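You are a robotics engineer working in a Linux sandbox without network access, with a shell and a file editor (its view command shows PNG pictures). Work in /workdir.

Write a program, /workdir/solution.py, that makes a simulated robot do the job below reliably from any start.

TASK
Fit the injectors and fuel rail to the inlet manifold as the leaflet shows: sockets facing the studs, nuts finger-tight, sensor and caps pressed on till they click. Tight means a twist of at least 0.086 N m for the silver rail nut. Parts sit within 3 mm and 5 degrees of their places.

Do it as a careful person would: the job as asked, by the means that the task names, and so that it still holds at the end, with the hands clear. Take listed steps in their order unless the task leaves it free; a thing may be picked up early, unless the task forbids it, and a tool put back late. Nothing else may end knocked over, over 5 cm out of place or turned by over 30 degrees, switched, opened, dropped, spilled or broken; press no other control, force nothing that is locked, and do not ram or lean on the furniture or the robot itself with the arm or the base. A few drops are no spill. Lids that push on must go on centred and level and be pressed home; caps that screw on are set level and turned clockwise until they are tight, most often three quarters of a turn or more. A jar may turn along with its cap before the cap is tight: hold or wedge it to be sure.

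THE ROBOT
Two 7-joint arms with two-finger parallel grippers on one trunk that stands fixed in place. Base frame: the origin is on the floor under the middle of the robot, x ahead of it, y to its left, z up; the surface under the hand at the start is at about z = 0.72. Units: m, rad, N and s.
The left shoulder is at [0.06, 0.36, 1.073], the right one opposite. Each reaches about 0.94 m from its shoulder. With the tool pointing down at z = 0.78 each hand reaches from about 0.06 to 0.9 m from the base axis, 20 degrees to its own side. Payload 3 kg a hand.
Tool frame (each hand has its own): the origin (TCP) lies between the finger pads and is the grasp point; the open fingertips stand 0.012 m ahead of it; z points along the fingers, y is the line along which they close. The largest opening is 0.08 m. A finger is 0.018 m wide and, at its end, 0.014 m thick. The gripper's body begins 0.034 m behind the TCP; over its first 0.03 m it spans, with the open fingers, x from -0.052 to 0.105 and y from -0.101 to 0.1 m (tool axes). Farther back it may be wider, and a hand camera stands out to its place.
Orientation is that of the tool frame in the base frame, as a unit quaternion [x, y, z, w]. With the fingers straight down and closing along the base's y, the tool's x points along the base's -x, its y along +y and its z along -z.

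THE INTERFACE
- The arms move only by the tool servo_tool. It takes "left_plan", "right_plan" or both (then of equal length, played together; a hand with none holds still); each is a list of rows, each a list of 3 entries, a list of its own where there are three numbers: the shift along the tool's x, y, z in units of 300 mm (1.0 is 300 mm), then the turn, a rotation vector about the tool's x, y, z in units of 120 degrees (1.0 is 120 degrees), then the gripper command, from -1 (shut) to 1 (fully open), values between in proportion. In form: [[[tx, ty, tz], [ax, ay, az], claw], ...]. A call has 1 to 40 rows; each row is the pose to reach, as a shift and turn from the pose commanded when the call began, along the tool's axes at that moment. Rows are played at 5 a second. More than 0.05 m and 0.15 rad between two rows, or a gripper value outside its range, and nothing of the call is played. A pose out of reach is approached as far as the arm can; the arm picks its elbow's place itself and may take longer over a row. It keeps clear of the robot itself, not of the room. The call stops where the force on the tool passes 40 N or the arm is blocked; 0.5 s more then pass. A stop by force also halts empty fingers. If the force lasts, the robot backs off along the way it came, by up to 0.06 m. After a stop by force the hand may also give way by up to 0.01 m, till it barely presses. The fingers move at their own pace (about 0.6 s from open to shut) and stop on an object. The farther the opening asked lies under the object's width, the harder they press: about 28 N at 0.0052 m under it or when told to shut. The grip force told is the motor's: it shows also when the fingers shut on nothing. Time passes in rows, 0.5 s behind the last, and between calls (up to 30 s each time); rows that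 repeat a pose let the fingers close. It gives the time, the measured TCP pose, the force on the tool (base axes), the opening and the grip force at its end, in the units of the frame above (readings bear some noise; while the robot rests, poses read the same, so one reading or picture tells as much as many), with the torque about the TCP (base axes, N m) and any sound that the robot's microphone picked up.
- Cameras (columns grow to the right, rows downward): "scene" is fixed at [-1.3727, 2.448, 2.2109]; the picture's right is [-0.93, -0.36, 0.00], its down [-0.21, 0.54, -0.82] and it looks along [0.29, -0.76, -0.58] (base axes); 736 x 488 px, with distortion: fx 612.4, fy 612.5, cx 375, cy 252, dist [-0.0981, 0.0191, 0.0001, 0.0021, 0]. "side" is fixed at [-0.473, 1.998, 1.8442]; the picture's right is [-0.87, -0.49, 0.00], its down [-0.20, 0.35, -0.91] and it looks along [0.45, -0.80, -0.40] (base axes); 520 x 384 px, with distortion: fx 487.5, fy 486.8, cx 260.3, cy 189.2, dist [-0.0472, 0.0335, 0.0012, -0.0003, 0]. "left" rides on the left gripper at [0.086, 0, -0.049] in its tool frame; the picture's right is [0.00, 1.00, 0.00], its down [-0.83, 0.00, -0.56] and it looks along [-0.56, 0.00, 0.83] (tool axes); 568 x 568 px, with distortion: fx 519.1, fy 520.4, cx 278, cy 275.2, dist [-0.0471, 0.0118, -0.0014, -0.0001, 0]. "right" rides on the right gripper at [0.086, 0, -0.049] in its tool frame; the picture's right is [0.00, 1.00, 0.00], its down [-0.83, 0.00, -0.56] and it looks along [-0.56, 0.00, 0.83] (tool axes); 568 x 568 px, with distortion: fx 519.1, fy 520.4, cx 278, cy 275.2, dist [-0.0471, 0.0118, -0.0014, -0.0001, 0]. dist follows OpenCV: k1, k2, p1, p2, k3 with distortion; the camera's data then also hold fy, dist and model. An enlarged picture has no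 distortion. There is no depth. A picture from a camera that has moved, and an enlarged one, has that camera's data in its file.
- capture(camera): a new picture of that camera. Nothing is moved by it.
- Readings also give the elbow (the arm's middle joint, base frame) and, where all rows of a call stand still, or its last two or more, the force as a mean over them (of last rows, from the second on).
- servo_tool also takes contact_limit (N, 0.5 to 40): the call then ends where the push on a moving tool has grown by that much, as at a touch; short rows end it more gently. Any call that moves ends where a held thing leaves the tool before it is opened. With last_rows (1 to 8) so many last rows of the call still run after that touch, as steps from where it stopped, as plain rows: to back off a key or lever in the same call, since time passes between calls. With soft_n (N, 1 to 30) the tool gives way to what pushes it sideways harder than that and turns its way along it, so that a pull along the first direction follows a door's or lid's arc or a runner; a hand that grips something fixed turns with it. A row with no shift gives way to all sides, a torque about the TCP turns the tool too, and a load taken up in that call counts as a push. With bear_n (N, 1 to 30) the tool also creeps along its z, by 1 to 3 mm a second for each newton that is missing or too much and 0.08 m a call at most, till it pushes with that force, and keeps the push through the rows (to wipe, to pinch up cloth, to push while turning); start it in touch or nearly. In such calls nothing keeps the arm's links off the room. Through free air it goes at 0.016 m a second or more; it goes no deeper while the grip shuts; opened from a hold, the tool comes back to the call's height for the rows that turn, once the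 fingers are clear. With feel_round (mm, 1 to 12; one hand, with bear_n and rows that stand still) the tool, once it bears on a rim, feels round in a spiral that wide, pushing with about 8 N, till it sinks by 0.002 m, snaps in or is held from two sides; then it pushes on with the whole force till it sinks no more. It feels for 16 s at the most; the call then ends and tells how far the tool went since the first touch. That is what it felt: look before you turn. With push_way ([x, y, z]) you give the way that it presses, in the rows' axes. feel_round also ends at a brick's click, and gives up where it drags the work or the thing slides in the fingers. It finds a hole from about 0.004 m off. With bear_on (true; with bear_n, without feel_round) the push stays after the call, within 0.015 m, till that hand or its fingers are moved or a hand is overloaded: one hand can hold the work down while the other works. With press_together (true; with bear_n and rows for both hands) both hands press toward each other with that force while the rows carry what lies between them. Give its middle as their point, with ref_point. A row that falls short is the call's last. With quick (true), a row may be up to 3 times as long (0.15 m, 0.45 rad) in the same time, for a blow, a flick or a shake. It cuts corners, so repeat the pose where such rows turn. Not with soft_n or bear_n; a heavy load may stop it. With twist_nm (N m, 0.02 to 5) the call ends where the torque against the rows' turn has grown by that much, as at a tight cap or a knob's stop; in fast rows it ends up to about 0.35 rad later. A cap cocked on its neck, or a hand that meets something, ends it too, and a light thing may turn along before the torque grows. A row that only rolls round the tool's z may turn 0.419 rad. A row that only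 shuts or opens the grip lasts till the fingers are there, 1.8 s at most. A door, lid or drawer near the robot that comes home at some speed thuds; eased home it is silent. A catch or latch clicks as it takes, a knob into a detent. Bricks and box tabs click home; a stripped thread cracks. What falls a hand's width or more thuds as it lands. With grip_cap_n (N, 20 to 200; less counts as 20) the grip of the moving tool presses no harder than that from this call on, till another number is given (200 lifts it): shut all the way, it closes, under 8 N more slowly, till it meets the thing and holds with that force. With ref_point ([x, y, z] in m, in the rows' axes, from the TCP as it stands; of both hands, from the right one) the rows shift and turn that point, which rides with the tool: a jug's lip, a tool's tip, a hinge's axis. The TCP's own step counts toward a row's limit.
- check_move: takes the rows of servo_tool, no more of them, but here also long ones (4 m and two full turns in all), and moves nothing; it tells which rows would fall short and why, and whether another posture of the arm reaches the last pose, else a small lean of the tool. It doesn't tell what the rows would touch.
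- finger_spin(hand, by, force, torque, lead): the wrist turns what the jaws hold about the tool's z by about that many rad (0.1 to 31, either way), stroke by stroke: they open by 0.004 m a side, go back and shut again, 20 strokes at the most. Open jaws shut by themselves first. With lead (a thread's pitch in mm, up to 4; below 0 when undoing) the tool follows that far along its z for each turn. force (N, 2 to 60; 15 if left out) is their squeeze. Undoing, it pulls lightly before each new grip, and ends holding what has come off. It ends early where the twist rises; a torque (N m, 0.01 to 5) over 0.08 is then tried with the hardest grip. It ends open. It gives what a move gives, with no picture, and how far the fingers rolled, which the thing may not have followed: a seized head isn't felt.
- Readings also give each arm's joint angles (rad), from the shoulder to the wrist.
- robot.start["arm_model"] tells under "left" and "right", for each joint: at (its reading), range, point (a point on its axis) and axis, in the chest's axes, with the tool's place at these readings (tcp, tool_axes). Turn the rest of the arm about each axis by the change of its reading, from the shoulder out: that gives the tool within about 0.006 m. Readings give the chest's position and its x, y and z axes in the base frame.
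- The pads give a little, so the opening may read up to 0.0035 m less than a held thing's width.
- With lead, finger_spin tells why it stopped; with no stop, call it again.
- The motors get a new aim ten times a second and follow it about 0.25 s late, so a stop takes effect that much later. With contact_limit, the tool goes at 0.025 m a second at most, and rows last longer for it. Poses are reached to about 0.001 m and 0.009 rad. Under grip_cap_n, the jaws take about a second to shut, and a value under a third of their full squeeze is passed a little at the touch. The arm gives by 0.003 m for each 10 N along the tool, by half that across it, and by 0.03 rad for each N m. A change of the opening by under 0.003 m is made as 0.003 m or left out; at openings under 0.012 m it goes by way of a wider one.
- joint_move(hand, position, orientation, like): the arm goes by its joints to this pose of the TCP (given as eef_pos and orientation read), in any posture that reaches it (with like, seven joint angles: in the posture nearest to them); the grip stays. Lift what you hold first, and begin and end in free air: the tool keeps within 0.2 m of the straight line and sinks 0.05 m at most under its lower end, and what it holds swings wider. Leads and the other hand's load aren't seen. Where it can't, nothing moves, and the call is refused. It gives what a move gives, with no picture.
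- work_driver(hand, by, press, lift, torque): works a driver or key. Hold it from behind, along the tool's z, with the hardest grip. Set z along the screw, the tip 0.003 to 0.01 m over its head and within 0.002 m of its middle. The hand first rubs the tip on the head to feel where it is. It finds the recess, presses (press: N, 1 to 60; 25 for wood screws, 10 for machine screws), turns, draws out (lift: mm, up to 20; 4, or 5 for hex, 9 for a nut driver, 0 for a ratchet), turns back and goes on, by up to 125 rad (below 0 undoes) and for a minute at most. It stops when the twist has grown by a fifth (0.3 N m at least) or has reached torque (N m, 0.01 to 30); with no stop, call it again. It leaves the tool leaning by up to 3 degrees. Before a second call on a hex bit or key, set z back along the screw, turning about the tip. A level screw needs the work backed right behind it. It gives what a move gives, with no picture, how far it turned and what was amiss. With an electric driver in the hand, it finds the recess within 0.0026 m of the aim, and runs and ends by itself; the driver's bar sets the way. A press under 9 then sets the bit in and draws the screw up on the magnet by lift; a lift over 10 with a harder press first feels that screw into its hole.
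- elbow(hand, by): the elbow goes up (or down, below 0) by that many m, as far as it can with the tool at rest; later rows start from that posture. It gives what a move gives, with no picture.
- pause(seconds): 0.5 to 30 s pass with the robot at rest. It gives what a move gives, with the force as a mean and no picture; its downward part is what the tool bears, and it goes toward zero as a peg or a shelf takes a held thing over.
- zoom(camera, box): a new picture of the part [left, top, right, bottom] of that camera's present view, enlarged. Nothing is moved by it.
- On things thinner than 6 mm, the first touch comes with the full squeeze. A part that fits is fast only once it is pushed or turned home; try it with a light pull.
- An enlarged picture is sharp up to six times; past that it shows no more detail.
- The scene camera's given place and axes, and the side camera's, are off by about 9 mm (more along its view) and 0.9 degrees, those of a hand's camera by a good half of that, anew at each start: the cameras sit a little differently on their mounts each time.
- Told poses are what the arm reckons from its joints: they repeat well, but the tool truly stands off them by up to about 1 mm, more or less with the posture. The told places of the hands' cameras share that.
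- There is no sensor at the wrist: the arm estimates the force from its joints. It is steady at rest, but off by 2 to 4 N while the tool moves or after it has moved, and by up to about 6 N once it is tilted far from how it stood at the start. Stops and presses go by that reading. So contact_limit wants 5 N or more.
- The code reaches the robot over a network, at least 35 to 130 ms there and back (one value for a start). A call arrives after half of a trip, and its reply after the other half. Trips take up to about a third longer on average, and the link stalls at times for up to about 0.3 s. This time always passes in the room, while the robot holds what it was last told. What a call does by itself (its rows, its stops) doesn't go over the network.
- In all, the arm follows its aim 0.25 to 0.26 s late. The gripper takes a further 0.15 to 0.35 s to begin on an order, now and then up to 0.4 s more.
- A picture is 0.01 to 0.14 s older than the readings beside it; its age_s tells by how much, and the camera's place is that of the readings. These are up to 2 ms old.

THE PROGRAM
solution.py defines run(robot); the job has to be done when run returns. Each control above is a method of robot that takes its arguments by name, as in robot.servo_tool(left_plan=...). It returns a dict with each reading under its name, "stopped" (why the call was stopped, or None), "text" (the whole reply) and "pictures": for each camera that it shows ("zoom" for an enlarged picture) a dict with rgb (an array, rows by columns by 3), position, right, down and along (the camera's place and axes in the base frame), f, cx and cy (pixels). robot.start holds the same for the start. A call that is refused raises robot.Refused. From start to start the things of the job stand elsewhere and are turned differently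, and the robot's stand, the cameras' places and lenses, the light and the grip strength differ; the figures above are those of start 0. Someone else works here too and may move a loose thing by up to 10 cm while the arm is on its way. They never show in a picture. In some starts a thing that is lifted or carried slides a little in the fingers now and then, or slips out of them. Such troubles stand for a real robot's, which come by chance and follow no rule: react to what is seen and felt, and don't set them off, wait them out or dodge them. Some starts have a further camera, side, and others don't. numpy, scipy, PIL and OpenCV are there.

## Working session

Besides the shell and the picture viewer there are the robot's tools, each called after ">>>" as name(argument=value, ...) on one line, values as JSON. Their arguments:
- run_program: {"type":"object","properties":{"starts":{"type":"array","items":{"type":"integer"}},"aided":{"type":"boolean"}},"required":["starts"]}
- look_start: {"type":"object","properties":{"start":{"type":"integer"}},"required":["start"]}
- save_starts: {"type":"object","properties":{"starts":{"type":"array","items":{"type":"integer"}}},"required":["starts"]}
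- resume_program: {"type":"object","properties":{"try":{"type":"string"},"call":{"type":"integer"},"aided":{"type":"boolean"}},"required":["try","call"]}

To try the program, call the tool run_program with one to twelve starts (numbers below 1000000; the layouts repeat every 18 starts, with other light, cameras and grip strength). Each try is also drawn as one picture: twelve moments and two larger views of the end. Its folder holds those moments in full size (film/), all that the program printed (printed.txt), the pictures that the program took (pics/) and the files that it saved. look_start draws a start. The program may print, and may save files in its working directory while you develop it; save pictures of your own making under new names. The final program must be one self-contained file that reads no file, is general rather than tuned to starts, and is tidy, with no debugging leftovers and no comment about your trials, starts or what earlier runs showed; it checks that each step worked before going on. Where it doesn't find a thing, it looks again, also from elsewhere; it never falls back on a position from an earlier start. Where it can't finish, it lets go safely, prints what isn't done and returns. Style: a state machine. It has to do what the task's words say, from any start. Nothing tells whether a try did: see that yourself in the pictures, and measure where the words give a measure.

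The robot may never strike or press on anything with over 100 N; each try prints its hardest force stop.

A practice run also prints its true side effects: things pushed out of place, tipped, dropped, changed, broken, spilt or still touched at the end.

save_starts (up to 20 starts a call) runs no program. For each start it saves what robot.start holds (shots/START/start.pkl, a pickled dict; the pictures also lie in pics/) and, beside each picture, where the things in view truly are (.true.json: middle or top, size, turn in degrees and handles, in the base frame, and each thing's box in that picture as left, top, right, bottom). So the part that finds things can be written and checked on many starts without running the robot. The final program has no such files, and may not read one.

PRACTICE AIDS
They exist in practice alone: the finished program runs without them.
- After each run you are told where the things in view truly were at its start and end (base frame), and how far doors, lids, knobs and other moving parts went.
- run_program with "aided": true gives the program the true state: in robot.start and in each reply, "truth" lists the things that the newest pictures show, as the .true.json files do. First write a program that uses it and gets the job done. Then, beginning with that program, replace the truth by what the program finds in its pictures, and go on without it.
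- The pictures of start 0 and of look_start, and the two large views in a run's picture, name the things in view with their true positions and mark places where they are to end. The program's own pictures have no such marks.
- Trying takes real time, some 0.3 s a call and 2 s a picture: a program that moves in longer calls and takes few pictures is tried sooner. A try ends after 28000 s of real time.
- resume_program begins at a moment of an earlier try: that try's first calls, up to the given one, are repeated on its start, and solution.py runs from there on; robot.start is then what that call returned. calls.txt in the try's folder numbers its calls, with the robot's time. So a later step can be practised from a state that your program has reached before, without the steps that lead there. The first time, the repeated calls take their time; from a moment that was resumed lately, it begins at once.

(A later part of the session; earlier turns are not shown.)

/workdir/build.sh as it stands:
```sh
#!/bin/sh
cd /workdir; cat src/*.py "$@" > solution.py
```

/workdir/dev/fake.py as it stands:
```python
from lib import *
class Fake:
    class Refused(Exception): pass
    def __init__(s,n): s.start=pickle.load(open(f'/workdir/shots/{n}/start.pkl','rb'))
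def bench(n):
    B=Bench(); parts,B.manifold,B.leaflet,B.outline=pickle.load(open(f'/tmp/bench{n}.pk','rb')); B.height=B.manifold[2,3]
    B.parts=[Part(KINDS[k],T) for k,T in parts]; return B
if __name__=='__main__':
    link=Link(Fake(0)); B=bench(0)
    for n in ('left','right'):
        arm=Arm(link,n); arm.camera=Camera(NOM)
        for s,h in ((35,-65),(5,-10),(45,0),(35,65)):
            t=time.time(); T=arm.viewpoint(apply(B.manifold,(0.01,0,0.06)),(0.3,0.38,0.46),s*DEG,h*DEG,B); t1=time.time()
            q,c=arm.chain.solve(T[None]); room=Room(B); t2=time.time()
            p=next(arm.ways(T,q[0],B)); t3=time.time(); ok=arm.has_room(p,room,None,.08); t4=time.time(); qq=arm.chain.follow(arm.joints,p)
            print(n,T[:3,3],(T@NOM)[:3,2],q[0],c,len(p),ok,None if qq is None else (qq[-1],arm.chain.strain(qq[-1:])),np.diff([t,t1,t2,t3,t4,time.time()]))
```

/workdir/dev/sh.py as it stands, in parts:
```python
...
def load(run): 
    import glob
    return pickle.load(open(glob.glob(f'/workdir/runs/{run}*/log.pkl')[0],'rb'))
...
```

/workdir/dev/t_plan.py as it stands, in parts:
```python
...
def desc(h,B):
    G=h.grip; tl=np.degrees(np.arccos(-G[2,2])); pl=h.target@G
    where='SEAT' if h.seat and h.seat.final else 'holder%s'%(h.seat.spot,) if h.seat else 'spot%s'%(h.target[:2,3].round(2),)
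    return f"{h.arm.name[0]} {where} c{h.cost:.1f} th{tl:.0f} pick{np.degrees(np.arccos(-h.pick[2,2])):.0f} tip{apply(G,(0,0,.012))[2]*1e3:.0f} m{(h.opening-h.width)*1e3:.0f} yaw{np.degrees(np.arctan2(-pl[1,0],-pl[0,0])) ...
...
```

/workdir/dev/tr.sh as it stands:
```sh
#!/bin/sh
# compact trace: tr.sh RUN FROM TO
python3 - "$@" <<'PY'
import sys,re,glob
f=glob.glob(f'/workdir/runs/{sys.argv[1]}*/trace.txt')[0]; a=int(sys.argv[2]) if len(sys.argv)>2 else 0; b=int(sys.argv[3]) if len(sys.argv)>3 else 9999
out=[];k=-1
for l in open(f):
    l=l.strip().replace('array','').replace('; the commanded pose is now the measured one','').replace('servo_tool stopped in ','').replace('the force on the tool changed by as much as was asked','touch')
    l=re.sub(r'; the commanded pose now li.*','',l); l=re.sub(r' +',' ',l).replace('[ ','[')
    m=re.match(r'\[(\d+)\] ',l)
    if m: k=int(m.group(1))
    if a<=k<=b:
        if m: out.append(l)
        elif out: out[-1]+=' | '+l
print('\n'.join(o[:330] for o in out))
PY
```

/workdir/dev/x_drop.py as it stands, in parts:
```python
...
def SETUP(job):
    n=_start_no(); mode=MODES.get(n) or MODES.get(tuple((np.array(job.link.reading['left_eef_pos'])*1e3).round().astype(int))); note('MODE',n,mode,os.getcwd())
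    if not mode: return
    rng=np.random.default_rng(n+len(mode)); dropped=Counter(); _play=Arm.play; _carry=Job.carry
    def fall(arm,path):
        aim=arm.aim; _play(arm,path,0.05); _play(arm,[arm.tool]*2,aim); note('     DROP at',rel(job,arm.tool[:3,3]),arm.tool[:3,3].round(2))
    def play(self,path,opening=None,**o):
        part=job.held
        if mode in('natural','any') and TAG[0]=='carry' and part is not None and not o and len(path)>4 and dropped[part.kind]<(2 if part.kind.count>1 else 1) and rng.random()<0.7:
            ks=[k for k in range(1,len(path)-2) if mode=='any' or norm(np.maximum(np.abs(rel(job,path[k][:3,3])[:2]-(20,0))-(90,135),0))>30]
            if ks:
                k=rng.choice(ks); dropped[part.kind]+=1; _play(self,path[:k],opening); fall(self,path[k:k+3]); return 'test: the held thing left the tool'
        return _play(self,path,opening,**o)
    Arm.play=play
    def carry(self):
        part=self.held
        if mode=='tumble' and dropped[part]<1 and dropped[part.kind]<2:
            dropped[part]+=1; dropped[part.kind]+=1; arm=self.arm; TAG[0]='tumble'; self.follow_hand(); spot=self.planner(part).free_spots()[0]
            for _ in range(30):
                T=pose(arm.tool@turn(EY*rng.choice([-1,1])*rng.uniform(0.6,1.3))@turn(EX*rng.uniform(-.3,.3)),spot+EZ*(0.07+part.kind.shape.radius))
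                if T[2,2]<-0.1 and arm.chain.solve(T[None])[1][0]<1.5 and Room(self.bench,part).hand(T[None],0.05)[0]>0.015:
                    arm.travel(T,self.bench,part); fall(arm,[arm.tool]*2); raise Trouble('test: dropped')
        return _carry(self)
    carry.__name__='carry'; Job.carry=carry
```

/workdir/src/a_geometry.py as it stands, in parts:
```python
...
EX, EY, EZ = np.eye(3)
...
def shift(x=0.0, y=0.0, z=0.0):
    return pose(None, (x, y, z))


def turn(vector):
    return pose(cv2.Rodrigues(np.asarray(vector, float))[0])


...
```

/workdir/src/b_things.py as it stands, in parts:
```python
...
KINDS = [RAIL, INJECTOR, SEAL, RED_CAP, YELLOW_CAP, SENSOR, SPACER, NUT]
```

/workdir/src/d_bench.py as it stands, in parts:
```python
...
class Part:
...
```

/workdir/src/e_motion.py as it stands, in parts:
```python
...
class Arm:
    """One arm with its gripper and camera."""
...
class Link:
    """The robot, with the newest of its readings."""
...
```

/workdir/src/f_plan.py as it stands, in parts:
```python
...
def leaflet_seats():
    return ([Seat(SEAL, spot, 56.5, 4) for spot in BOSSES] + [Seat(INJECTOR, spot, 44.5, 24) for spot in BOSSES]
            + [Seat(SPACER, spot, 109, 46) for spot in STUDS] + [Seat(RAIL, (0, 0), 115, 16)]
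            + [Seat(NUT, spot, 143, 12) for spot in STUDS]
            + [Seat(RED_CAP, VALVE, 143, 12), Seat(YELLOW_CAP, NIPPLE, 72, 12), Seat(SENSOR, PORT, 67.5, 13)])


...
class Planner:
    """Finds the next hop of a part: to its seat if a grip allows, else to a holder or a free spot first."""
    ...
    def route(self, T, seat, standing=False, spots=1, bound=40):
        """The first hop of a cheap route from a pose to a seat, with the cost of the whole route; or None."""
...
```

```bash
cd /workdir && cat > dev/modes.py <<'E'
import sys,pickle,numpy as np
M=eval(sys.argv[1]); out={}
for n,m in M.items():
    s=pickle.load(open(f'/workdir/shots/{n}/start.pkl','rb')); out[tuple(int(v) for v in (np.array(s['left_eef_pos'])*1e3).round())]=m
print(f'MODES.update({out})')
E
python3 dev/modes.py "{1:'natural',3:'natural',8:'natural',4:'tumble',10:'tumble',13:'tumble'}" | tee /tmp/modes.py; sed -i "s/rng=np.random.default_rng(n+len(mode))/rng=np.random.default_rng(int(abs(job.link.reading['left_eef_pos'][1])*1e4))/" dev/x_drop.py; ./build.sh dev/x_run.py dev/x_drop.py /tmp/modes.py
```

```text
MODES.update({(408, 49, 1105): 'natural', (472, 272, 1046): 'natural', (507, 150, 1136): 'natural', (468, 402, 1130): 'tumble', (548, 239, 1105): 'tumble', (452, 300, 1040): 'tumble'})
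```

>>> run_program(starts=[0,12,1,3,8,4,10,13], aided=true)

```text
start 0: the program ran to its end; ended at 1122 s after 450 calls; force stops 0; side effects: none; picture: runs/019_start0/film.png
truly, at the start (base frame, m): fuel injector middle [0.542, 0.215, 0.728], turned -161.0 degrees; fuel injector middle [0.663, 0.281, 0.728], turned 92.0 degrees; fuel injector middle [0.474, 0.226, 0.728], turned 131.0 degrees; rail spacer middle [0.522, -0.167, 0.735], turned 5.0 degrees; fuel rail middle [0.627, -0.32, 0.74], turned -6.0 degrees; silver rail nut middle [0.601, -0.237, 0.725], turned -116.0 degrees; silver rail nut middle [0.809, -0.075, 0.725], turned 62.0 degrees; air sensor middle [0.768, 0.495, 0.731], turned 157.0 degrees; yellow vacuum cap middle [0.651, -0.14, 0.728], turned -18.0 degrees; red valve cap middle [0.782, 0.242, 0.728], turned -90.0 degrees
truly, at the end (base frame, m): fuel injector middle [0.621, 0.052, 0.804], turned -90.0 degrees; fuel injector middle [0.621, 0.13, 0.804], turned -90.0 degrees; injector seal middle [0.627, 0.208, 0.782], turned 123.0 degrees; fuel injector middle [0.621, 0.208, 0.804], turned -90.0 degrees; fuel rail middle [0.608, 0.141, 0.854], turned -90.0 degrees; air sensor middle [0.696, 0.19, 0.802], turned -90.0 degrees; red valve cap middle [0.628, 0.042, 0.871], turned -111.0 degrees
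Trouble in carry: stopped in row 8 (left hand): the held thing left the tool; the commanded pose is now the measured one
The injector is not home yet
The job is done.

start 12: the program ran to its end; ended at 1039 s after 416 calls; force stops 0; side effects: none; picture: runs/019_start12/film.png
truly, at the start (base frame, m): injector seal middle [0.716, 0.496, 0.726], turned 94.0 degrees; fuel injector middle [0.668, 0.288, 0.729], turned -60.0 degrees; injector seal middle [0.751, 0.186, 0.726], turned 48.0 degrees; fuel injector middle [0.806, 0.55, 0.728], turned 175.0 degrees; injector seal middle [0.492, 0.532, 0.726], turned 145.0 degrees; fuel injector middle [0.5, 0.202, 0.728], turned -22.0 degrees; rail spacer middle [0.501, -0.231, 0.735], turned 44.0 degrees; rail spacer middle [0.459, 0.094, 0.735], turned 63.0 degrees; fuel rail middle [0.73, -0.27, 0.74], turned 91.0 degrees; silver rail nut middle [0.718, -0.049, 0.725], turned -172.0 degrees; silver rail nut middle [0.645, -0.193, 0.725], turned 109.0 degrees; air sensor middle [0.564, 0.333, 0.731], turned 151.0 degrees; yellow vacuum cap middle [0.435, 0.035, 0.728], turned 146.0 degrees; red valve cap middle [0.563, 0.388, 0.728], turned 178.0 degrees; leaflet middle [0.898, 0.035, 0.853], turned -85.0 degrees
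truly, at the end (base frame, m): injector seal middle [0.628, 0.13, 0.782], turned 103.0 degrees; fuel injector middle [0.621, 0.052, 0.804], turned -90.0 degrees; fuel injector middle [0.621, 0.208, 0.804], turned -90.0 degrees; injector seal middle [0.628, 0.208, 0.782], turned 166.0 degrees; fuel injector middle [0.621, 0.13, 0.804], turned -90.0 degrees; rail spacer middle [0.588, 0.168, 0.843], turned 36.0 degrees; rail spacer middle [0.588, 0.091, 0.843], turned 64.0 degrees; fuel rail middle [0.608, 0.141, 0.854], turned -90.0 degrees; silver rail nut middle [0.588, 0.169, 0.868], turned -150.0 degrees; silver rail nut middle [0.588, 0.091, 0.868], turned 90.0 degrees; air sensor middle [0.696, 0.19, 0.802], turned -90.0 degrees; yellow vacuum cap middle [0.703, 0.07, 0.801], turned 177.0 degrees; red valve cap middle [0.629, 0.042, 0.871], turned 170.0 degrees
The job is done.

start 1: the program ran to its end; ended at 1689 s after 669 calls; force stops 0; side effects: none; picture: runs/019_start1/film.png
truly, at the start (base frame, m): injector seal middle [0.734, 0.302, 0.726], turned 134.0 degrees; fuel injector middle [0.478, 0.269, 0.728], turned -31.0 degrees; injector seal middle [0.769, 0.23, 0.726], turned 174.0 degrees; fuel injector middle [0.732, 0.143, 0.728], turned 41.0 degrees; injector seal middle [0.441, 0.184, 0.726], turned -57.0 degrees; fuel injector middle [0.409, 0.107, 0.728], turned -75.0 degrees; rail spacer middle [0.54, -0.415, 0.735], turned -35.0 degrees; rail spacer middle [0.49, 0.057, 0.735], turned -137.0 degrees; fuel rail middle [0.673, -0.227, 0.74], turned 131.0 degrees; silver rail nut middle [0.537, -0.35, 0.725], turned 153.0 degrees; silver rail nut middle [0.475, -0.169, 0.725], turned -27.0 degrees; air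 sensor middle [0.397, 0.343, 0.731], turned 21.0 degrees; yellow vacuum cap middle [0.609, -0.431, 0.728], turned -168.0 degrees; red valve cap middle [0.531, 0.186, 0.728], turned -86.0 degrees
truly, at the end (base frame, m): injector seal middle [0.577, -0.098, 0.782], turned 117.0 degrees; fuel injector middle [0.571, -0.098, 0.804], turned -90.0 degrees; injector seal middle [0.578, -0.02, 0.782], turned 144.0 degrees; fuel injector middle [0.571, -0.02, 0.804], turned -90.0 degrees; injector seal middle [0.578, 0.058, 0.782], turned -81.0 degrees; fuel injector middle [0.571, 0.058, 0.804], turned -88.0 degrees; rail spacer middle [0.539, 0.02, 0.843], turned -25.0 degrees; rail spacer middle [0.539, -0.059, 0.843], turned -140.0 degrees; fuel rail middle [0.558, -0.009, 0.854], turned -90.0 degrees; silver rail nut middle [0.538, 0.019, 0.868], turned -132.0 degrees; silver rail nut middle [0.538, -0.059, 0.868], turned -45.0 degrees; air sensor middle [0.397, 0.343, 0.731], turned 21.0 degrees; yellow vacuum cap middle [0.54, -0.24, 0.728], turned 22.0 degrees; red valve cap middle [0.578, -0.108, 0.871], turned -19.0 degrees
Trouble in carry: test: the held thing left the tool
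Trouble in carry: test: the held thing left the tool
Trouble in carry: test: the held thing left the tool
Trouble in carry: test: the held thing left the tool
Trouble in carry: test: the held thing left the tool
Trouble in carry: test: the held thing left the tool
Trouble in carry: test: the held thing left the tool
Trouble in carry: test: the held thing left the tool
Trouble in carry: test: the held thing left the tool
Trouble in carry: test: the held thing left the tool
Trouble in carry: test: the held thing left the tool
Trouble in insert: the yellow cap does not go in
Trouble in insert: the yellow cap does not go in
Trouble in insert: the yellow cap does not go in
Trouble in insert: the yellow cap does not go in
Trouble in insert: the yellow cap does not go in
Trouble in insert: the yellow cap does not go in
Trouble in insert: the yellow cap does not go in
Trouble in insert: the yellow cap does not go in
Trouble in insert: the yellow cap does not go in
Trouble in insert: the yellow cap does not go in
Not done: 1 x yellow cap, 1 x air sensor

start 3: the program ran to its end; ended at 760 s after 297 calls; force stops 1, the hardest at 40 N; side effects: none; picture: runs/019_start3/film.png
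truly, at the start (base frame, m): injector seal middle [0.474, 0.424, 0.726], turned 42.0 degrees; fuel injector middle [0.451, 0.308, 0.728], turned -15.0 degrees; injector seal middle [0.674, 0.313, 0.726], turned 12.0 degrees; fuel injector middle [0.732, 0.321, 0.728], turned 33.0 degrees; injector seal middle [0.712, 0.42, 0.726], turned -113.0 degrees; fuel injector middle [0.465, 0.197, 0.728], turned -164.0 degrees; rail spacer middle [0.576, -0.161, 0.735], turned 30.0 degrees; rail spacer middle [0.724, 0.168, 0.735], turned -23.0 degrees; fuel rail middle [0.741, -0.119, 0.74], turned 94.0 degrees; silver rail nut middle [0.666, -0.195, 0.725], turned -78.0 degrees; silver rail nut middle [0.664, -0.093, 0.725], turned 61.0 degrees; air sensor middle [0.543, 0.278, 0.731], turned 17.0 degrees; yellow vacuum cap middle [0.579, -0.279, 0.728], turned -20.0 degrees; red valve cap middle [0.736, 0.542, 0.728], turned -22.0 degrees
truly, at the end (base frame, m): injector seal middle [0.474, 0.424, 0.726], turned 42.0 degrees; fuel injector middle [0.451, 0.308, 0.728], turned -15.0 degrees; injector seal middle [0.578, 0.002, 0.782], turned -30.0 degrees; fuel injector middle [0.732, 0.321, 0.728], turned 33.0 degrees; injector seal middle [0.48, -0.151, 0.729], turned -135.0 degrees; fuel injector middle [0.465, 0.197, 0.728], turned -164.0 degrees; rail spacer middle [0.576, -0.161, 0.735], turned 30.0 degrees; rail spacer middle [0.724, 0.168, 0.735], turned -23.0 degrees; fuel rail middle [0.741, -0.119, 0.74], turned 94.0 degrees; silver rail nut middle [0.666, -0.195, 0.725], turned -78.0 degrees; silver rail nut middle [0.664, -0.093, 0.725], turned 61.0 degrees; air sensor middle [0.543, 0.278, 0.731], turned 17.0 degrees; yellow vacuum cap middle [0.579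, -0.279, 0.728], turned -20.0 degrees; red valve cap middle [0.736, 0.542, 0.728], turned -22.0 degrees
Trouble in carry: test: the held thing left the tool
Trouble in carry: test: the held thing left the tool
Not done: 2 x seal, 3 x injector, 2 x spacer, 1 x fuel rail, 2 x rail nut, 1 x red cap, 1 x yellow cap, 1 x air sensor

start 8: the program ran to its end; ended at 1322 s after 560 calls; force stops 0; side effects: none; picture: runs/019_start8/film.png
truly, at the start (base frame, m): injector seal middle [0.469, 0.012, 0.726], turned 75.0 degrees; fuel injector middle [0.747, 0.491, 0.728], turned 19.0 degrees; injector seal middle [0.423, 0.252, 0.726], turned 139.0 degrees; fuel injector middle [0.405, 0.075, 0.728], turned -139.0 degrees; injector seal middle [0.538, 0.252, 0.726], turned -64.0 degrees; fuel injector middle [0.798, 0.381, 0.728], turned -29.0 degrees; rail spacer middle [0.727, -0.196, 0.735], turned 57.0 degrees; rail spacer middle [0.393, -0.166, 0.735], turned 49.0 degrees; fuel rail middle [0.557, -0.177, 0.74], turned -103.0 degrees; silver rail nut middle [0.655, -0.331, 0.725], turned 121.0 degrees; silver rail nut middle [0.348, -0.094, 0.725], turned -161.0 degrees; air sensor middle [0.41, 0.387, 0.731], turned -93.0 degrees; yellow vacuum cap middle [0.465, -0.078, 0.728], turned 78.0 degrees; red valve cap middle [0.502, 0.315, 0.728], turned -154.0 degrees
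truly, at the end (base frame, m): injector seal middle [0.578, 0.002, 0.782], turned 65.0 degrees; fuel injector middle [0.571, 0.158, 0.804], turned -90.0 degrees; injector seal middle [0.578, 0.158, 0.782], turned -1.0 degrees; fuel injector middle [0.571, 0.002, 0.804], turned -90.0 degrees; injector seal middle [0.578, 0.08, 0.782], turned -94.0 degrees; fuel injector middle [0.572, 0.08, 0.804], turned -90.0 degrees; rail spacer middle [0.538, 0.041, 0.843], turned 77.0 degrees; rail spacer middle [0.537, 0.119, 0.843], turned 54.0 degrees; fuel rail middle [0.559, 0.091, 0.854], turned -90.0 degrees; silver rail nut middle [0.538, 0.041, 0.868], turned 150.0 degrees; silver rail nut middle [0.538, 0.119, 0.868], turned 179.0 degrees; air sensor middle [0.646, 0.14, 0.802], turned -90.0 degrees; yellow vacuum cap middle [0.653, 0.02, 0.801], turned 55.0 degrees; red valve cap middle [0.579, -0.008, 0.871], turned 64.0 degrees
Trouble in carry: test: the held thing left the tool
Trouble in carry: test: the held thing left the tool
Trouble in carry: test: the held thing left the tool
Trouble in carry: test: the held thing left the tool
Trouble in carry: test: the held thing left the tool
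Trouble in carry: test: the held thing left the tool
Trouble in carry: test: the held thing left the tool
Trouble in carry: test: the held thing left the tool
Trouble in carry: test: the held thing left the tool
Trouble in approach: there is no free way
Trouble in approach: there is no free way
Trouble in carry: test: the held thing left the tool
The job is done.

start 4: the program ran to its end; ended at 1870 s after 896 calls; force stops 0; side effects: none; picture: runs/019_start4/film.png
truly, at the start (base frame, m): injector seal middle [0.503, 0.64, 0.726], turned -172.0 degrees; fuel injector middle [0.361, 0.405, 0.728], turned -176.0 degrees; injector seal middle [0.504, 0.547, 0.726], turned -74.0 degrees; fuel injector middle [0.588, 0.335, 0.728], turned -90.0 degrees; injector seal middle [0.73, 0.463, 0.726], turned -143.0 degrees; fuel injector middle [0.435, 0.199, 0.728], turned 2.0 degrees; rail spacer middle [0.668, 0.016, 0.735], turned -82.0 degrees; rail spacer middle [0.473, -0.002, 0.735], turned 48.0 degrees; fuel rail middle [0.724, -0.177, 0.74], turned 75.0 degrees; silver rail nut middle [0.566, -0.085, 0.725], turned 177.0 degrees; silver rail nut middle [0.508, -0.166, 0.725], turned -168.0 degrees; air sensor middle [0.369, 0.288, 0.731], turned 157.0 degrees; yellow vacuum cap middle [0.608, -0.294, 0.728], turned -26.0 degrees; red valve cap middle [0.444, 0.543, 0.728], turned -14.0 degrees
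truly, at the end (base frame, m): injector seal middle [0.578, 0.258, 0.782], turned 170.0 degrees; fuel injector middle [0.572, 0.258, 0.804], turned -90.0 degrees; injector seal middle [0.578, 0.18, 0.782], turned -116.0 degrees; fuel injector middle [0.571, 0.102, 0.804], turned -90.0 degrees; injector seal middle [0.578, 0.102, 0.782], turned -94.0 degrees; fuel injector middle [0.571, 0.18, 0.804], turned -90.0 degrees; fuel rail middle [0.558, 0.191, 0.854], turned -90.0 degrees; air sensor middle [0.369, 0.288, 0.731], turned 157.0 degrees; yellow vacuum cap middle [0.602, -0.309, 0.728], turned -25.0 degrees; red valve cap middle [0.444, 0.543, 0.728], turned -14.0 degrees
Trouble in carry: test: dropped
Trouble in carry: test: dropped
The seal is not home yet
The seal is not home yet
Trouble in carry: test: dropped
Trouble in carry: test: dropped
Trouble in carry: test: dropped
Trouble in carry: test: dropped
Trouble in carry: test: dropped
Trouble in carry: test: dropped
Trouble in carry: test: dropped
Trouble in carry: test: dropped
Trouble in approach: there is no free way
Trouble in approach: there is no free way
Trouble in approach: there is no free way
Not done: 2 x rail nut, 1 x red cap, 1 x yellow cap, 1 x air sensor

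start 10: the program ran to its end; ended at 984 s after 323 calls; force stops 0; side effects: none; picture: runs/019_start10/film.png
truly, at the start (base frame, m): injector seal middle [0.711, 0.133, 0.726], turned 138.0 degrees; fuel injector middle [0.559, 0.266, 0.728], turned 174.0 degrees; injector seal middle [0.723, 0.188, 0.726], turned -75.0 degrees; fuel injector middle [0.67, 0.503, 0.728], turned -179.0 degrees; injector seal middle [0.716, 0.262, 0.726], turned -150.0 degrees; fuel injector middle [0.609, 0.183, 0.728], turned -87.0 degrees; rail spacer middle [0.515, -0.272, 0.735], turned 108.0 degrees; rail spacer middle [0.433, -0.126, 0.735], turned -142.0 degrees; fuel rail middle [0.608, -0.249, 0.74], turned -90.0 degrees; silver rail nut middle [0.769, -0.266, 0.725], turned -43.0 degrees; silver rail nut middle [0.749, -0.211, 0.725], turned 170.0 degrees; air sensor middle [0.435, 0.115, 0.731], turned -51.0 degrees; yellow vacuum cap middle [0.452, -0.182, 0.728], turned -93.0 degrees; red valve cap middle [0.433, 0.236, 0.728], turned 162.0 degrees
truly, at the end (base frame, m): injector seal middle [0.455, 0.331, 0.729], turned 105.0 degrees; fuel injector middle [0.559, 0.266, 0.728], turned 174.0 degrees; injector seal middle [0.51, 0.42, 0.729], turned 136.0 degrees; fuel injector middle [0.67, 0.503, 0.728], turned -179.0 degrees; injector seal middle [0.578, -0.048, 0.782], turned -165.0 degrees; fuel injector middle [0.609, 0.183, 0.728], turned -87.0 degrees; rail spacer middle [0.515, -0.272, 0.735], turned 108.0 degrees; rail spacer middle [0.433, -0.126, 0.735], turned -142.0 degrees; fuel rail middle [0.608, -0.249, 0.74], turned -90.0 degrees; silver rail nut middle [0.769, -0.266, 0.725], turned -43.0 degrees; silver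 rail nut middle [0.749, -0.211, 0.725], turned 170.0 degrees; air sensor middle [0.435, 0.115, 0.731], turned -51.0 degrees; yellow vacuum cap middle [0.452, -0.182, 0.728], turned -93.0 degrees; red valve cap middle [0.433, 0.236, 0.728], turned 162.0 degrees
Trouble in carry: test: dropped
Trouble in carry: test: dropped
The seal is not home yet
Not done: 2 x seal, 3 x injector, 2 x spacer, 1 x fuel rail, 2 x rail nut, 1 x red cap, 1 x yellow cap, 1 x air sensor

start 13: the program ran to its end; ended at 952 s after 310 calls; force stops 0; side effects: none; picture: runs/019_start13/film.png
truly, at the start (base frame, m): injector seal middle [0.434, 0.448, 0.726], turned 19.0 degrees; fuel injector middle [0.688, 0.6, 0.728], turned -89.0 degrees; injector seal middle [0.658, 0.354, 0.726], turned -168.0 degrees; fuel injector middle [0.48, 0.597, 0.728], turned 47.0 degrees; injector seal middle [0.386, 0.336, 0.726], turned -147.0 degrees; fuel injector middle [0.465, 0.137, 0.728], turned 62.0 degrees; rail spacer middle [0.626, -0.037, 0.735], turned 7.0 degrees; fuel rail middle [0.743, -0.267, 0.74], turned 5.0 degrees; silver rail nut middle [0.795, -0.152, 0.725], turned 125.0 degrees; air sensor middle [0.557, 0.405, 0.731], turned 113.0 degrees; red valve cap middle [0.696, 0.38, 0.728], turned 14.0 degrees
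truly, at the end (base frame, m): injector seal middle [0.578, 0.052, 0.782], turned -5.0 degrees; fuel injector middle [0.688, 0.6, 0.728], turned -89.0 degrees; injector seal middle [0.51, 0.48, 0.729], turned -45.0 degrees; fuel injector middle [0.48, 0.597, 0.728], turned 47.0 degrees; injector seal middle [0.539, 0.327, 0.729], turned -130.0 degrees; fuel injector middle [0.465, 0.137, 0.728], turned 62.0 degrees; fuel rail middle [0.743, -0.267, 0.74], turned 5.0 degrees; silver rail nut middle [0.795, -0.152, 0.725], turned 125.0 degrees; air sensor middle [0.557, 0.405, 0.731], turned 113.0 degrees; red valve cap middle [0.696, 0.38, 0.728], turned 14.0 degrees
Trouble in carry: test: dropped
Trouble in carry: test: dropped
Not done: 2 x seal, 3 x injector, 2 x spacer, 1 x fuel rail, 2 x rail nut, 1 x red cap, 1 x yellow cap, 1 x air sensor
```

```bash
cd /workdir; dev/tr.sh 019_start13 3 34 | cut -c1-230 | grep -v -e "pick$" -e "release$"
```

```text
[3] t50 c36 p16 approach | refit (([0.3, -0.1, -0.1]), '26 deg', 'sharp 0.82') | l seal at [80 224 7] -> SEAT c4.2 th0 pick0 tip7 w19+14
[4] t65 c38 p17 pick | DROP at [-68 350 81] [0.51 0.48 0.8 ]
[5] t80 c46 p17 recover
[6] t82 c48 p18 search | missing {}
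[7] t85 c50 p19 choose | r seal at [-192 206 6] -> SEAT c5.0 th0 pick0 tip7 w19+14
[8] t85 c50 p19 approach | refit (([0.7, -0.1, -0.1]), '37 deg', 'sharp 0.85') | r seal at [-192 205 6] -> SEAT c5.0 th0 pick0 tip7 w19+14
[9] t94 c53 p20 pick | DROP at [-128 200 81] [0.45 0.33 0.8 ]
[10] t106 c61 p20 recover
[11] t109 c63 p21 search | missing {}
[12] t109 c63 p21 choose | l seal at [-145 318 6] -> SEAT c5.1 th0 pick0 tip7 w19+14
[13] t109 c63 p21 approach | refit None
[14] t119 c66 p22 search | missing {}
[15] t119 c66 p22 choose | l seal at [-107 292 6] -> SEAT c4.4 th0 pick0 tip7 w19+14
[16] t119 c66 p22 approach | refit (([15.1, -11.7, -0. ]), '52 deg', 'sharp 0.86') | l seal at [-92 280 6] -> SEAT c4.2 th0 pick0 tip7 w19+14
[17] t123 c68 p23 approach | refit (([-0.2, 0.3, 0. ]), '0 deg', 'sharp 0.83') | l seal at [-92 280 6] -> SEAT c4.1 th0 pick0 tip7 w19+14
[19] t132 c75 p24 carry | in_hand truth-guess [-0. 0.4 0.9] truth-fit [0.1 0.3 0.1] tilt 1 fit 0 yaw -5.0 | slide [-0.1 -0.1 0.9] [-0.1 0.1 -0.1] drift [-0. -0.3 0.1] open 16.2
[20] t137 c77 p25 insert | left 0.1
[22] t143 c82 p25 check | near_seat 1 seal (([0.2, -0.4, -0.1]), ([0., 0., 0.]))
[23] t143 c83 p26 choose
[24] t143 c83 p26 inspect | refit (([0. , 0.1, 0.3]), '1 deg', 'sharp 0.45')
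[25] t156 c87 p28 choose
[26] t156 c87 p28 extract | l seal at [-52 372 10] -> spot[0.54 -0.09] c0.4 th102 pick14 tip9 w22+14 | cpu 34.9
[27] t156 c87 p28 approach | refit (([0. , -0.1, -0.1]), '0 deg', 'sharp 0.56') | l seal at [-52 371 10] -> spot[0.51 0.48] c0.4 th102 pick14 tip10 w22+14
[29] t199 c94 p29 carry | in_hand truth-guess [0.5 0.5 0.5] truth-fit [0.6 0.4 0.5] tilt 90 fit 90 yaw -44.0 | slide [-0.1 -0.1 0. ] [-0.1 0.1 -0.3] drift [0. 0. 0.] open 19.1
[30] t200 c96 p30 put_down | 97 row 16 (left hand): touch; the commanded pose now l
[32] t207 c100 p30 choose
[33] t207 c100 p30 inspect | refit (([0.2, 0.3, -0.2]), '0 deg', 'sharp 0.57')
[34] t216 c104 p32 choose
```

```bash
cd /workdir/dev; cat > t_lie.py <<'E'
from fake import *
from t_plan import desc
link=Link(Fake(1)); arms=[Arm(link,s) for s in ('left','right')]
seats={s.kind:s for s in leaflet_seats()}; rng=np.random.default_rng(0)
for kind in KINDS:
  if len(sys.argv)>1 and kind.name not in sys.argv[1]: continue
  for j,rest in enumerate(kind.rests):
    if j<kind.usual: continue
    for at in ((0.5,0.33),(0.62,-0.3)):
        B=bench(1); B.parts=[]; part=Part(kind,shift(*at,B.height)@turn(EZ*rng.uniform(0,6.3))@rest); B.parts.append(part); out=[]; held=False; t=time.time()
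        for i in range(5):
            PL=Planner(B,arms,part); h=PL.route(part.pose,seats[kind],held) or PL.route(part.pose,seats[kind],held,2)
            if h is None: out.append('NONE'); break
            out.append(desc(h,B).split(' m')[0]); part.pose=h.target; held=bool(h.seat)
            if h.seat and h.seat.final: break
        print(kind.name,np.round(kind.ups[j],2),'%.0fs'%(time.time()-t),' | '.join(out),flush=True)
E
python3 t_lie.py "seal spacer rail nut red cap" > /tmp/a.txt & python3 t_lie.py "injector air sensor fuel rail" > /tmp/b.txt; wait; cat /tmp/a.txt /tmp/b.txt | cut -c1-230
```

```text
seal [1. 0. 0.] 3s l SEAT c9.7 th70 pick20 tip14
seal [1. 0. 0.] 2s r SEAT c9.1 th70 pick20 tip14
red cap [-0. -0. -1.] 0s NONE
red cap [-0. -0. -1.] 0s NONE
red cap [1. 0. 0.] 0s l SEAT c7.7 th70 pick20 tip10
red cap [1. 0. 0.] 1s r SEAT c7.0 th70 pick20 tip10
spacer [1. 0. 0.] 1s l SEAT c6.0 th63 pick27 tip16
spacer [1. 0. 0.] 0s r SEAT c6.0 th63 pick27 tip16
rail nut [-0. -0. -1.] 0s NONE
rail nut [-0. -0. -1.] 0s NONE
rail nut [ 0.    1.   -0.21] 0s NONE
rail nut [ 0.    1.   -0.21] 0s NONE
fuel rail [-1.    0.   -0.07] 1s l SEAT c7.1 th20 pick74 tip18
fuel rail [-1.    0.   -0.07] 0s r SEAT c9.1 th42 pick52 tip21
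fuel rail [0.52 0.   0.85] 0s l SEAT c5.1 th12 pick33 tip15
fuel rail [0.52 0.   0.85] 0s r SEAT c5.0 th0 pick31 tip15
fuel rail [ 0.   -0.06 -1.  ] 2s l spot[0.42 0.35] c16.9 th153 pick27 tip29 | l SEAT c6.7 th20 pick74 tip18
fuel rail [ 0.   -0.06 -1.  ] 2s r spot[ 0.55 -0.37] c21.7 th138 pick42 tip28 | r SEAT c7.1 th20 pick74 tip18
injector [-1. -0. -0.] 5s r holder(35, 215) c6.2 th70 pick20 tip55 | l SEAT c0.7 th0 pick0 tip47
injector [-1. -0. -0.] 1s r holder(35, 215) c6.3 th70 pick20 tip55 | l SEAT c0.9 th0 pick0 tip47
injector [0.95 0.   0.32] 0s l SEAT c3.0 th24 pick47 tip48
injector [0.95 0.   0.32] 0s r SEAT c3.7 th24 pick47 tip48
air sensor [-1. -0. -0.] 1s l holder(35, 405) c8.1 th63 pick27 tip25 | l SEAT c2.6 th0 pick0 tip18
air sensor [-1. -0. -0.] 3s r spot[ 0.54 -0.32] c14.0 th70 pick20 tip20 | l holder(35, 405) c9.6 th63 pick27 tip25 | l SEAT c2.6 th0 pick0 tip18
air sensor [-0. -0. -1.] 4s NONE
air sensor [-0. -0. -1.] 1s NONE
air sensor [0.64 0.   0.76] 0s l SEAT c3.0 th0 pick40 tip18
air sensor [0.64 0.   0.76] 0s r SEAT c3.3 th0 pick40 tip18
```

```bash
cd /workdir; dev/tr.sh 019_start1 | grep -A9 "yellow" | head -14 | cut -c1-260; echo; dev/tr.sh 019_start4 | grep -A40 "rail nut" | grep -v -e "pick$" -e "release$" -e "choose$" | head -24 | cut -c1-200
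```

```text
[183] t1188 c454 p97 choose | r yellow cap at [31 -411 9] -> SEAT c1.6 th12 pick12 tip8 w15+14
[184] t1188 c454 p97 approach | refit (([0.3, -0.3, -0.1]), '0 deg', 'sharp 0.70') | r yellow cap at [31 -411 9] -> SEAT c1.5 th12 pick12 tip8 w15+14
[185] t1196 c457 p98 pick
[186] t1205 c462 p98 carry | 464 servo_tool ['heard: thud'] | DROP at [33 -412 254] [0.61 -0.43 0.97] | TROUBLE test: the held thing left the tool
[187] t1212 c465 p98 recover
[188] t1212 c466 p99 search | missing {}
[189] t1212 c466 p99 choose | r yellow cap at [15 -494 9] -> SEAT c1.7 th12 pick12 tip8 w15+14
[190] t1212 c466 p99 approach | refit (([1.1, 0.5, 0.2]), '0 deg', 'sharp 0.45') | r yellow cap at [16 -493 9] -> SEAT c1.7 th12 pick12 tip8 w15+14
[191] t1214 c468 p100 pick
[192] t1223 c473 p100 carry | REFUSED joint_move was refused: it found no way there; nothing moved | in_hand truth-guess [-1.5 0.9 -1.4] truth-fit [-0.9 0.7 -0. ] tilt 180 fit 5 yaw 179.0 | slide [0.7 0. -1.3] [0. -4.6 0.1] drift [-0. 0.3 0.7] open 13.6
[193] t1237 c480 p101 insert | 482 row 5 (right hand): touch; the commanded pose now l | 483 row 4 (right hand): touch; the commanded pose now l | 485 row 2 (right hand): touch; the commanded pose now l | TROUBLE the yellow cap does not go in
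[194] t1260 c485 p101 recover
[195] t1262 c486 p101 replan | r yellow cap at [74 -62 132] -> SEAT c1.1 th7 pick12 tip9 w15+14
[196] t1262 c486 p101 carry | in_hand truth-guess [1.3 -0.9 0.4] truth-fit [0.9 -0.6 -0.1] tilt 177 fit 2 yaw -10.0 | slide [-0.2 -0.1 0.4] [0. -1.8 -0.2] drift [-0.4 -0.1 0.2] open 13.3

[145] t774 c401 p97 choose | l rail nut at [-12 -265 7] -> SEAT c1.8 th0 pick0 tip3 w13+14
[146] t774 c401 p97 approach | refit (([-0.1, -0.8, 0.4]), '0 deg', 'sharp 0.75') | l rail nut at [-12 -266 7] -> SEAT c1.7 th0 pick0 tip3 w13+14
[147] t785 c404 p98 pick | DROP at [-38 -241 80] [0.54 -0.06 0.8 ]
[148] t804 c414 p98 recover
[149] t807 c416 p99 search | missing {}
[151] t807 c416 p99 inspect | refit None
[152] t820 c422 p101 search | missing {}
[154] t835 c430 p105 inspect | refit None
[155] t846 c435 p107 search | missing {} | cpu 8.7
[157] t878 c446 p111 inspect | refit None
[158] t887 c450 p113 search | missing {}
[160] t902 c458 p117 inspect | refit None
[161] t914 c463 p119 search | missing {} | cpu 12.7
[163] t953 c475 p123 inspect | refit None
[164] t962 c479 p125 search | missing {}
[165] t978 c487 p129 choose | l rail nut at [-70 -346 7] -> SEAT c2.1 th0 pick0 tip3 w13+14
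[166] t978 c487 p129 approach | refit (([0.2, -0.9, 0.5]), '1 deg', 'sharp 0.72') | l rail nut at [-70 -347 7] -> SEAT c2.0 th0 pick0 tip3 w13+14
[167] t982 c489 p130 pick | DROP at [-38 -331 81] [0.54 -0.15 0.8 ]
[168] t1001 c499 p130 recover
[169] t1004 c501 p131 search | missing {}
[171] t1004 c501 p131 inspect | refit None
[172] t1017 c506 p133 search | missing {}
[174] t1021 c508 p134 inspect | refit (([0.1, -0.2, -0.1]), '0 deg', 'sharp 0.37')
[176] t1029 c512 p136 extract | r rail nut at [4 -365 8] -> spot[0.54 -0.18] c0.3 th119 pick17 tip6 w17+14 | cpu 6.7
```

```bash
cd /workdir; ls; wc -l src/*.py; cat build.sh; ls dev; ls -d runs/* 2>/dev/null | tail -30
```

```text
build.sh
cache
dev
pics
runs
shots
solution.py
src
start0
   282 src/a_geometry.py
   175 src/b_things.py
   272 src/c_vision.py
   274 src/d_bench.py
   425 src/e_motion.py
   347 src/f_plan.py
   448 src/g_job.py
  2223 total
#!/bin/sh
cd /workdir; cat src/*.py "$@" > solution.py
base.py
cl.sh
col.py
d3.py
d4.py
d5.py
d_man.py
d_man2.py
d_parts.py
dims.py
e1.py
ed.py
fake.py
k1.py
lib.py
modes.py
mont.py
ortho.py
pics.py
rect.py
rs.py
scan_all.sh
sh.py
t_cal.py
t_carry.py
t_class.py
t_crop.py
t_dbg.py
t_ext.py
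t_hard.py
t_inhand.py
t_lie.py
t_plan.py
t_rough.py
t_scan.py
t_slips.py
t_var.py
t_verify.py
t_why.py
top.py
tr.sh
tri.py
x_drop.py
x_log.py
x_mech.py
x_probe.py
x_run.py
x_survey.py
runs/015_start21
runs/015_start26
runs/016_start21
runs/016_start26
runs/016_start31
runs/016_start34
runs/017_start37
runs/017_start39
runs/017_start40
runs/017_start43
runs/017_start46
runs/017_start49
runs/017_start50
runs/017_start52
runs/018_start0
runs/018_start11
runs/018_start12
runs/018_start15
runs/018_start2
runs/018_start5
runs/018_start6
runs/018_start9
runs/019_start0
runs/019_start1
runs/019_start10
runs/019_start12
runs/019_start13
runs/019_start3
runs/019_start4
runs/019_start8
```

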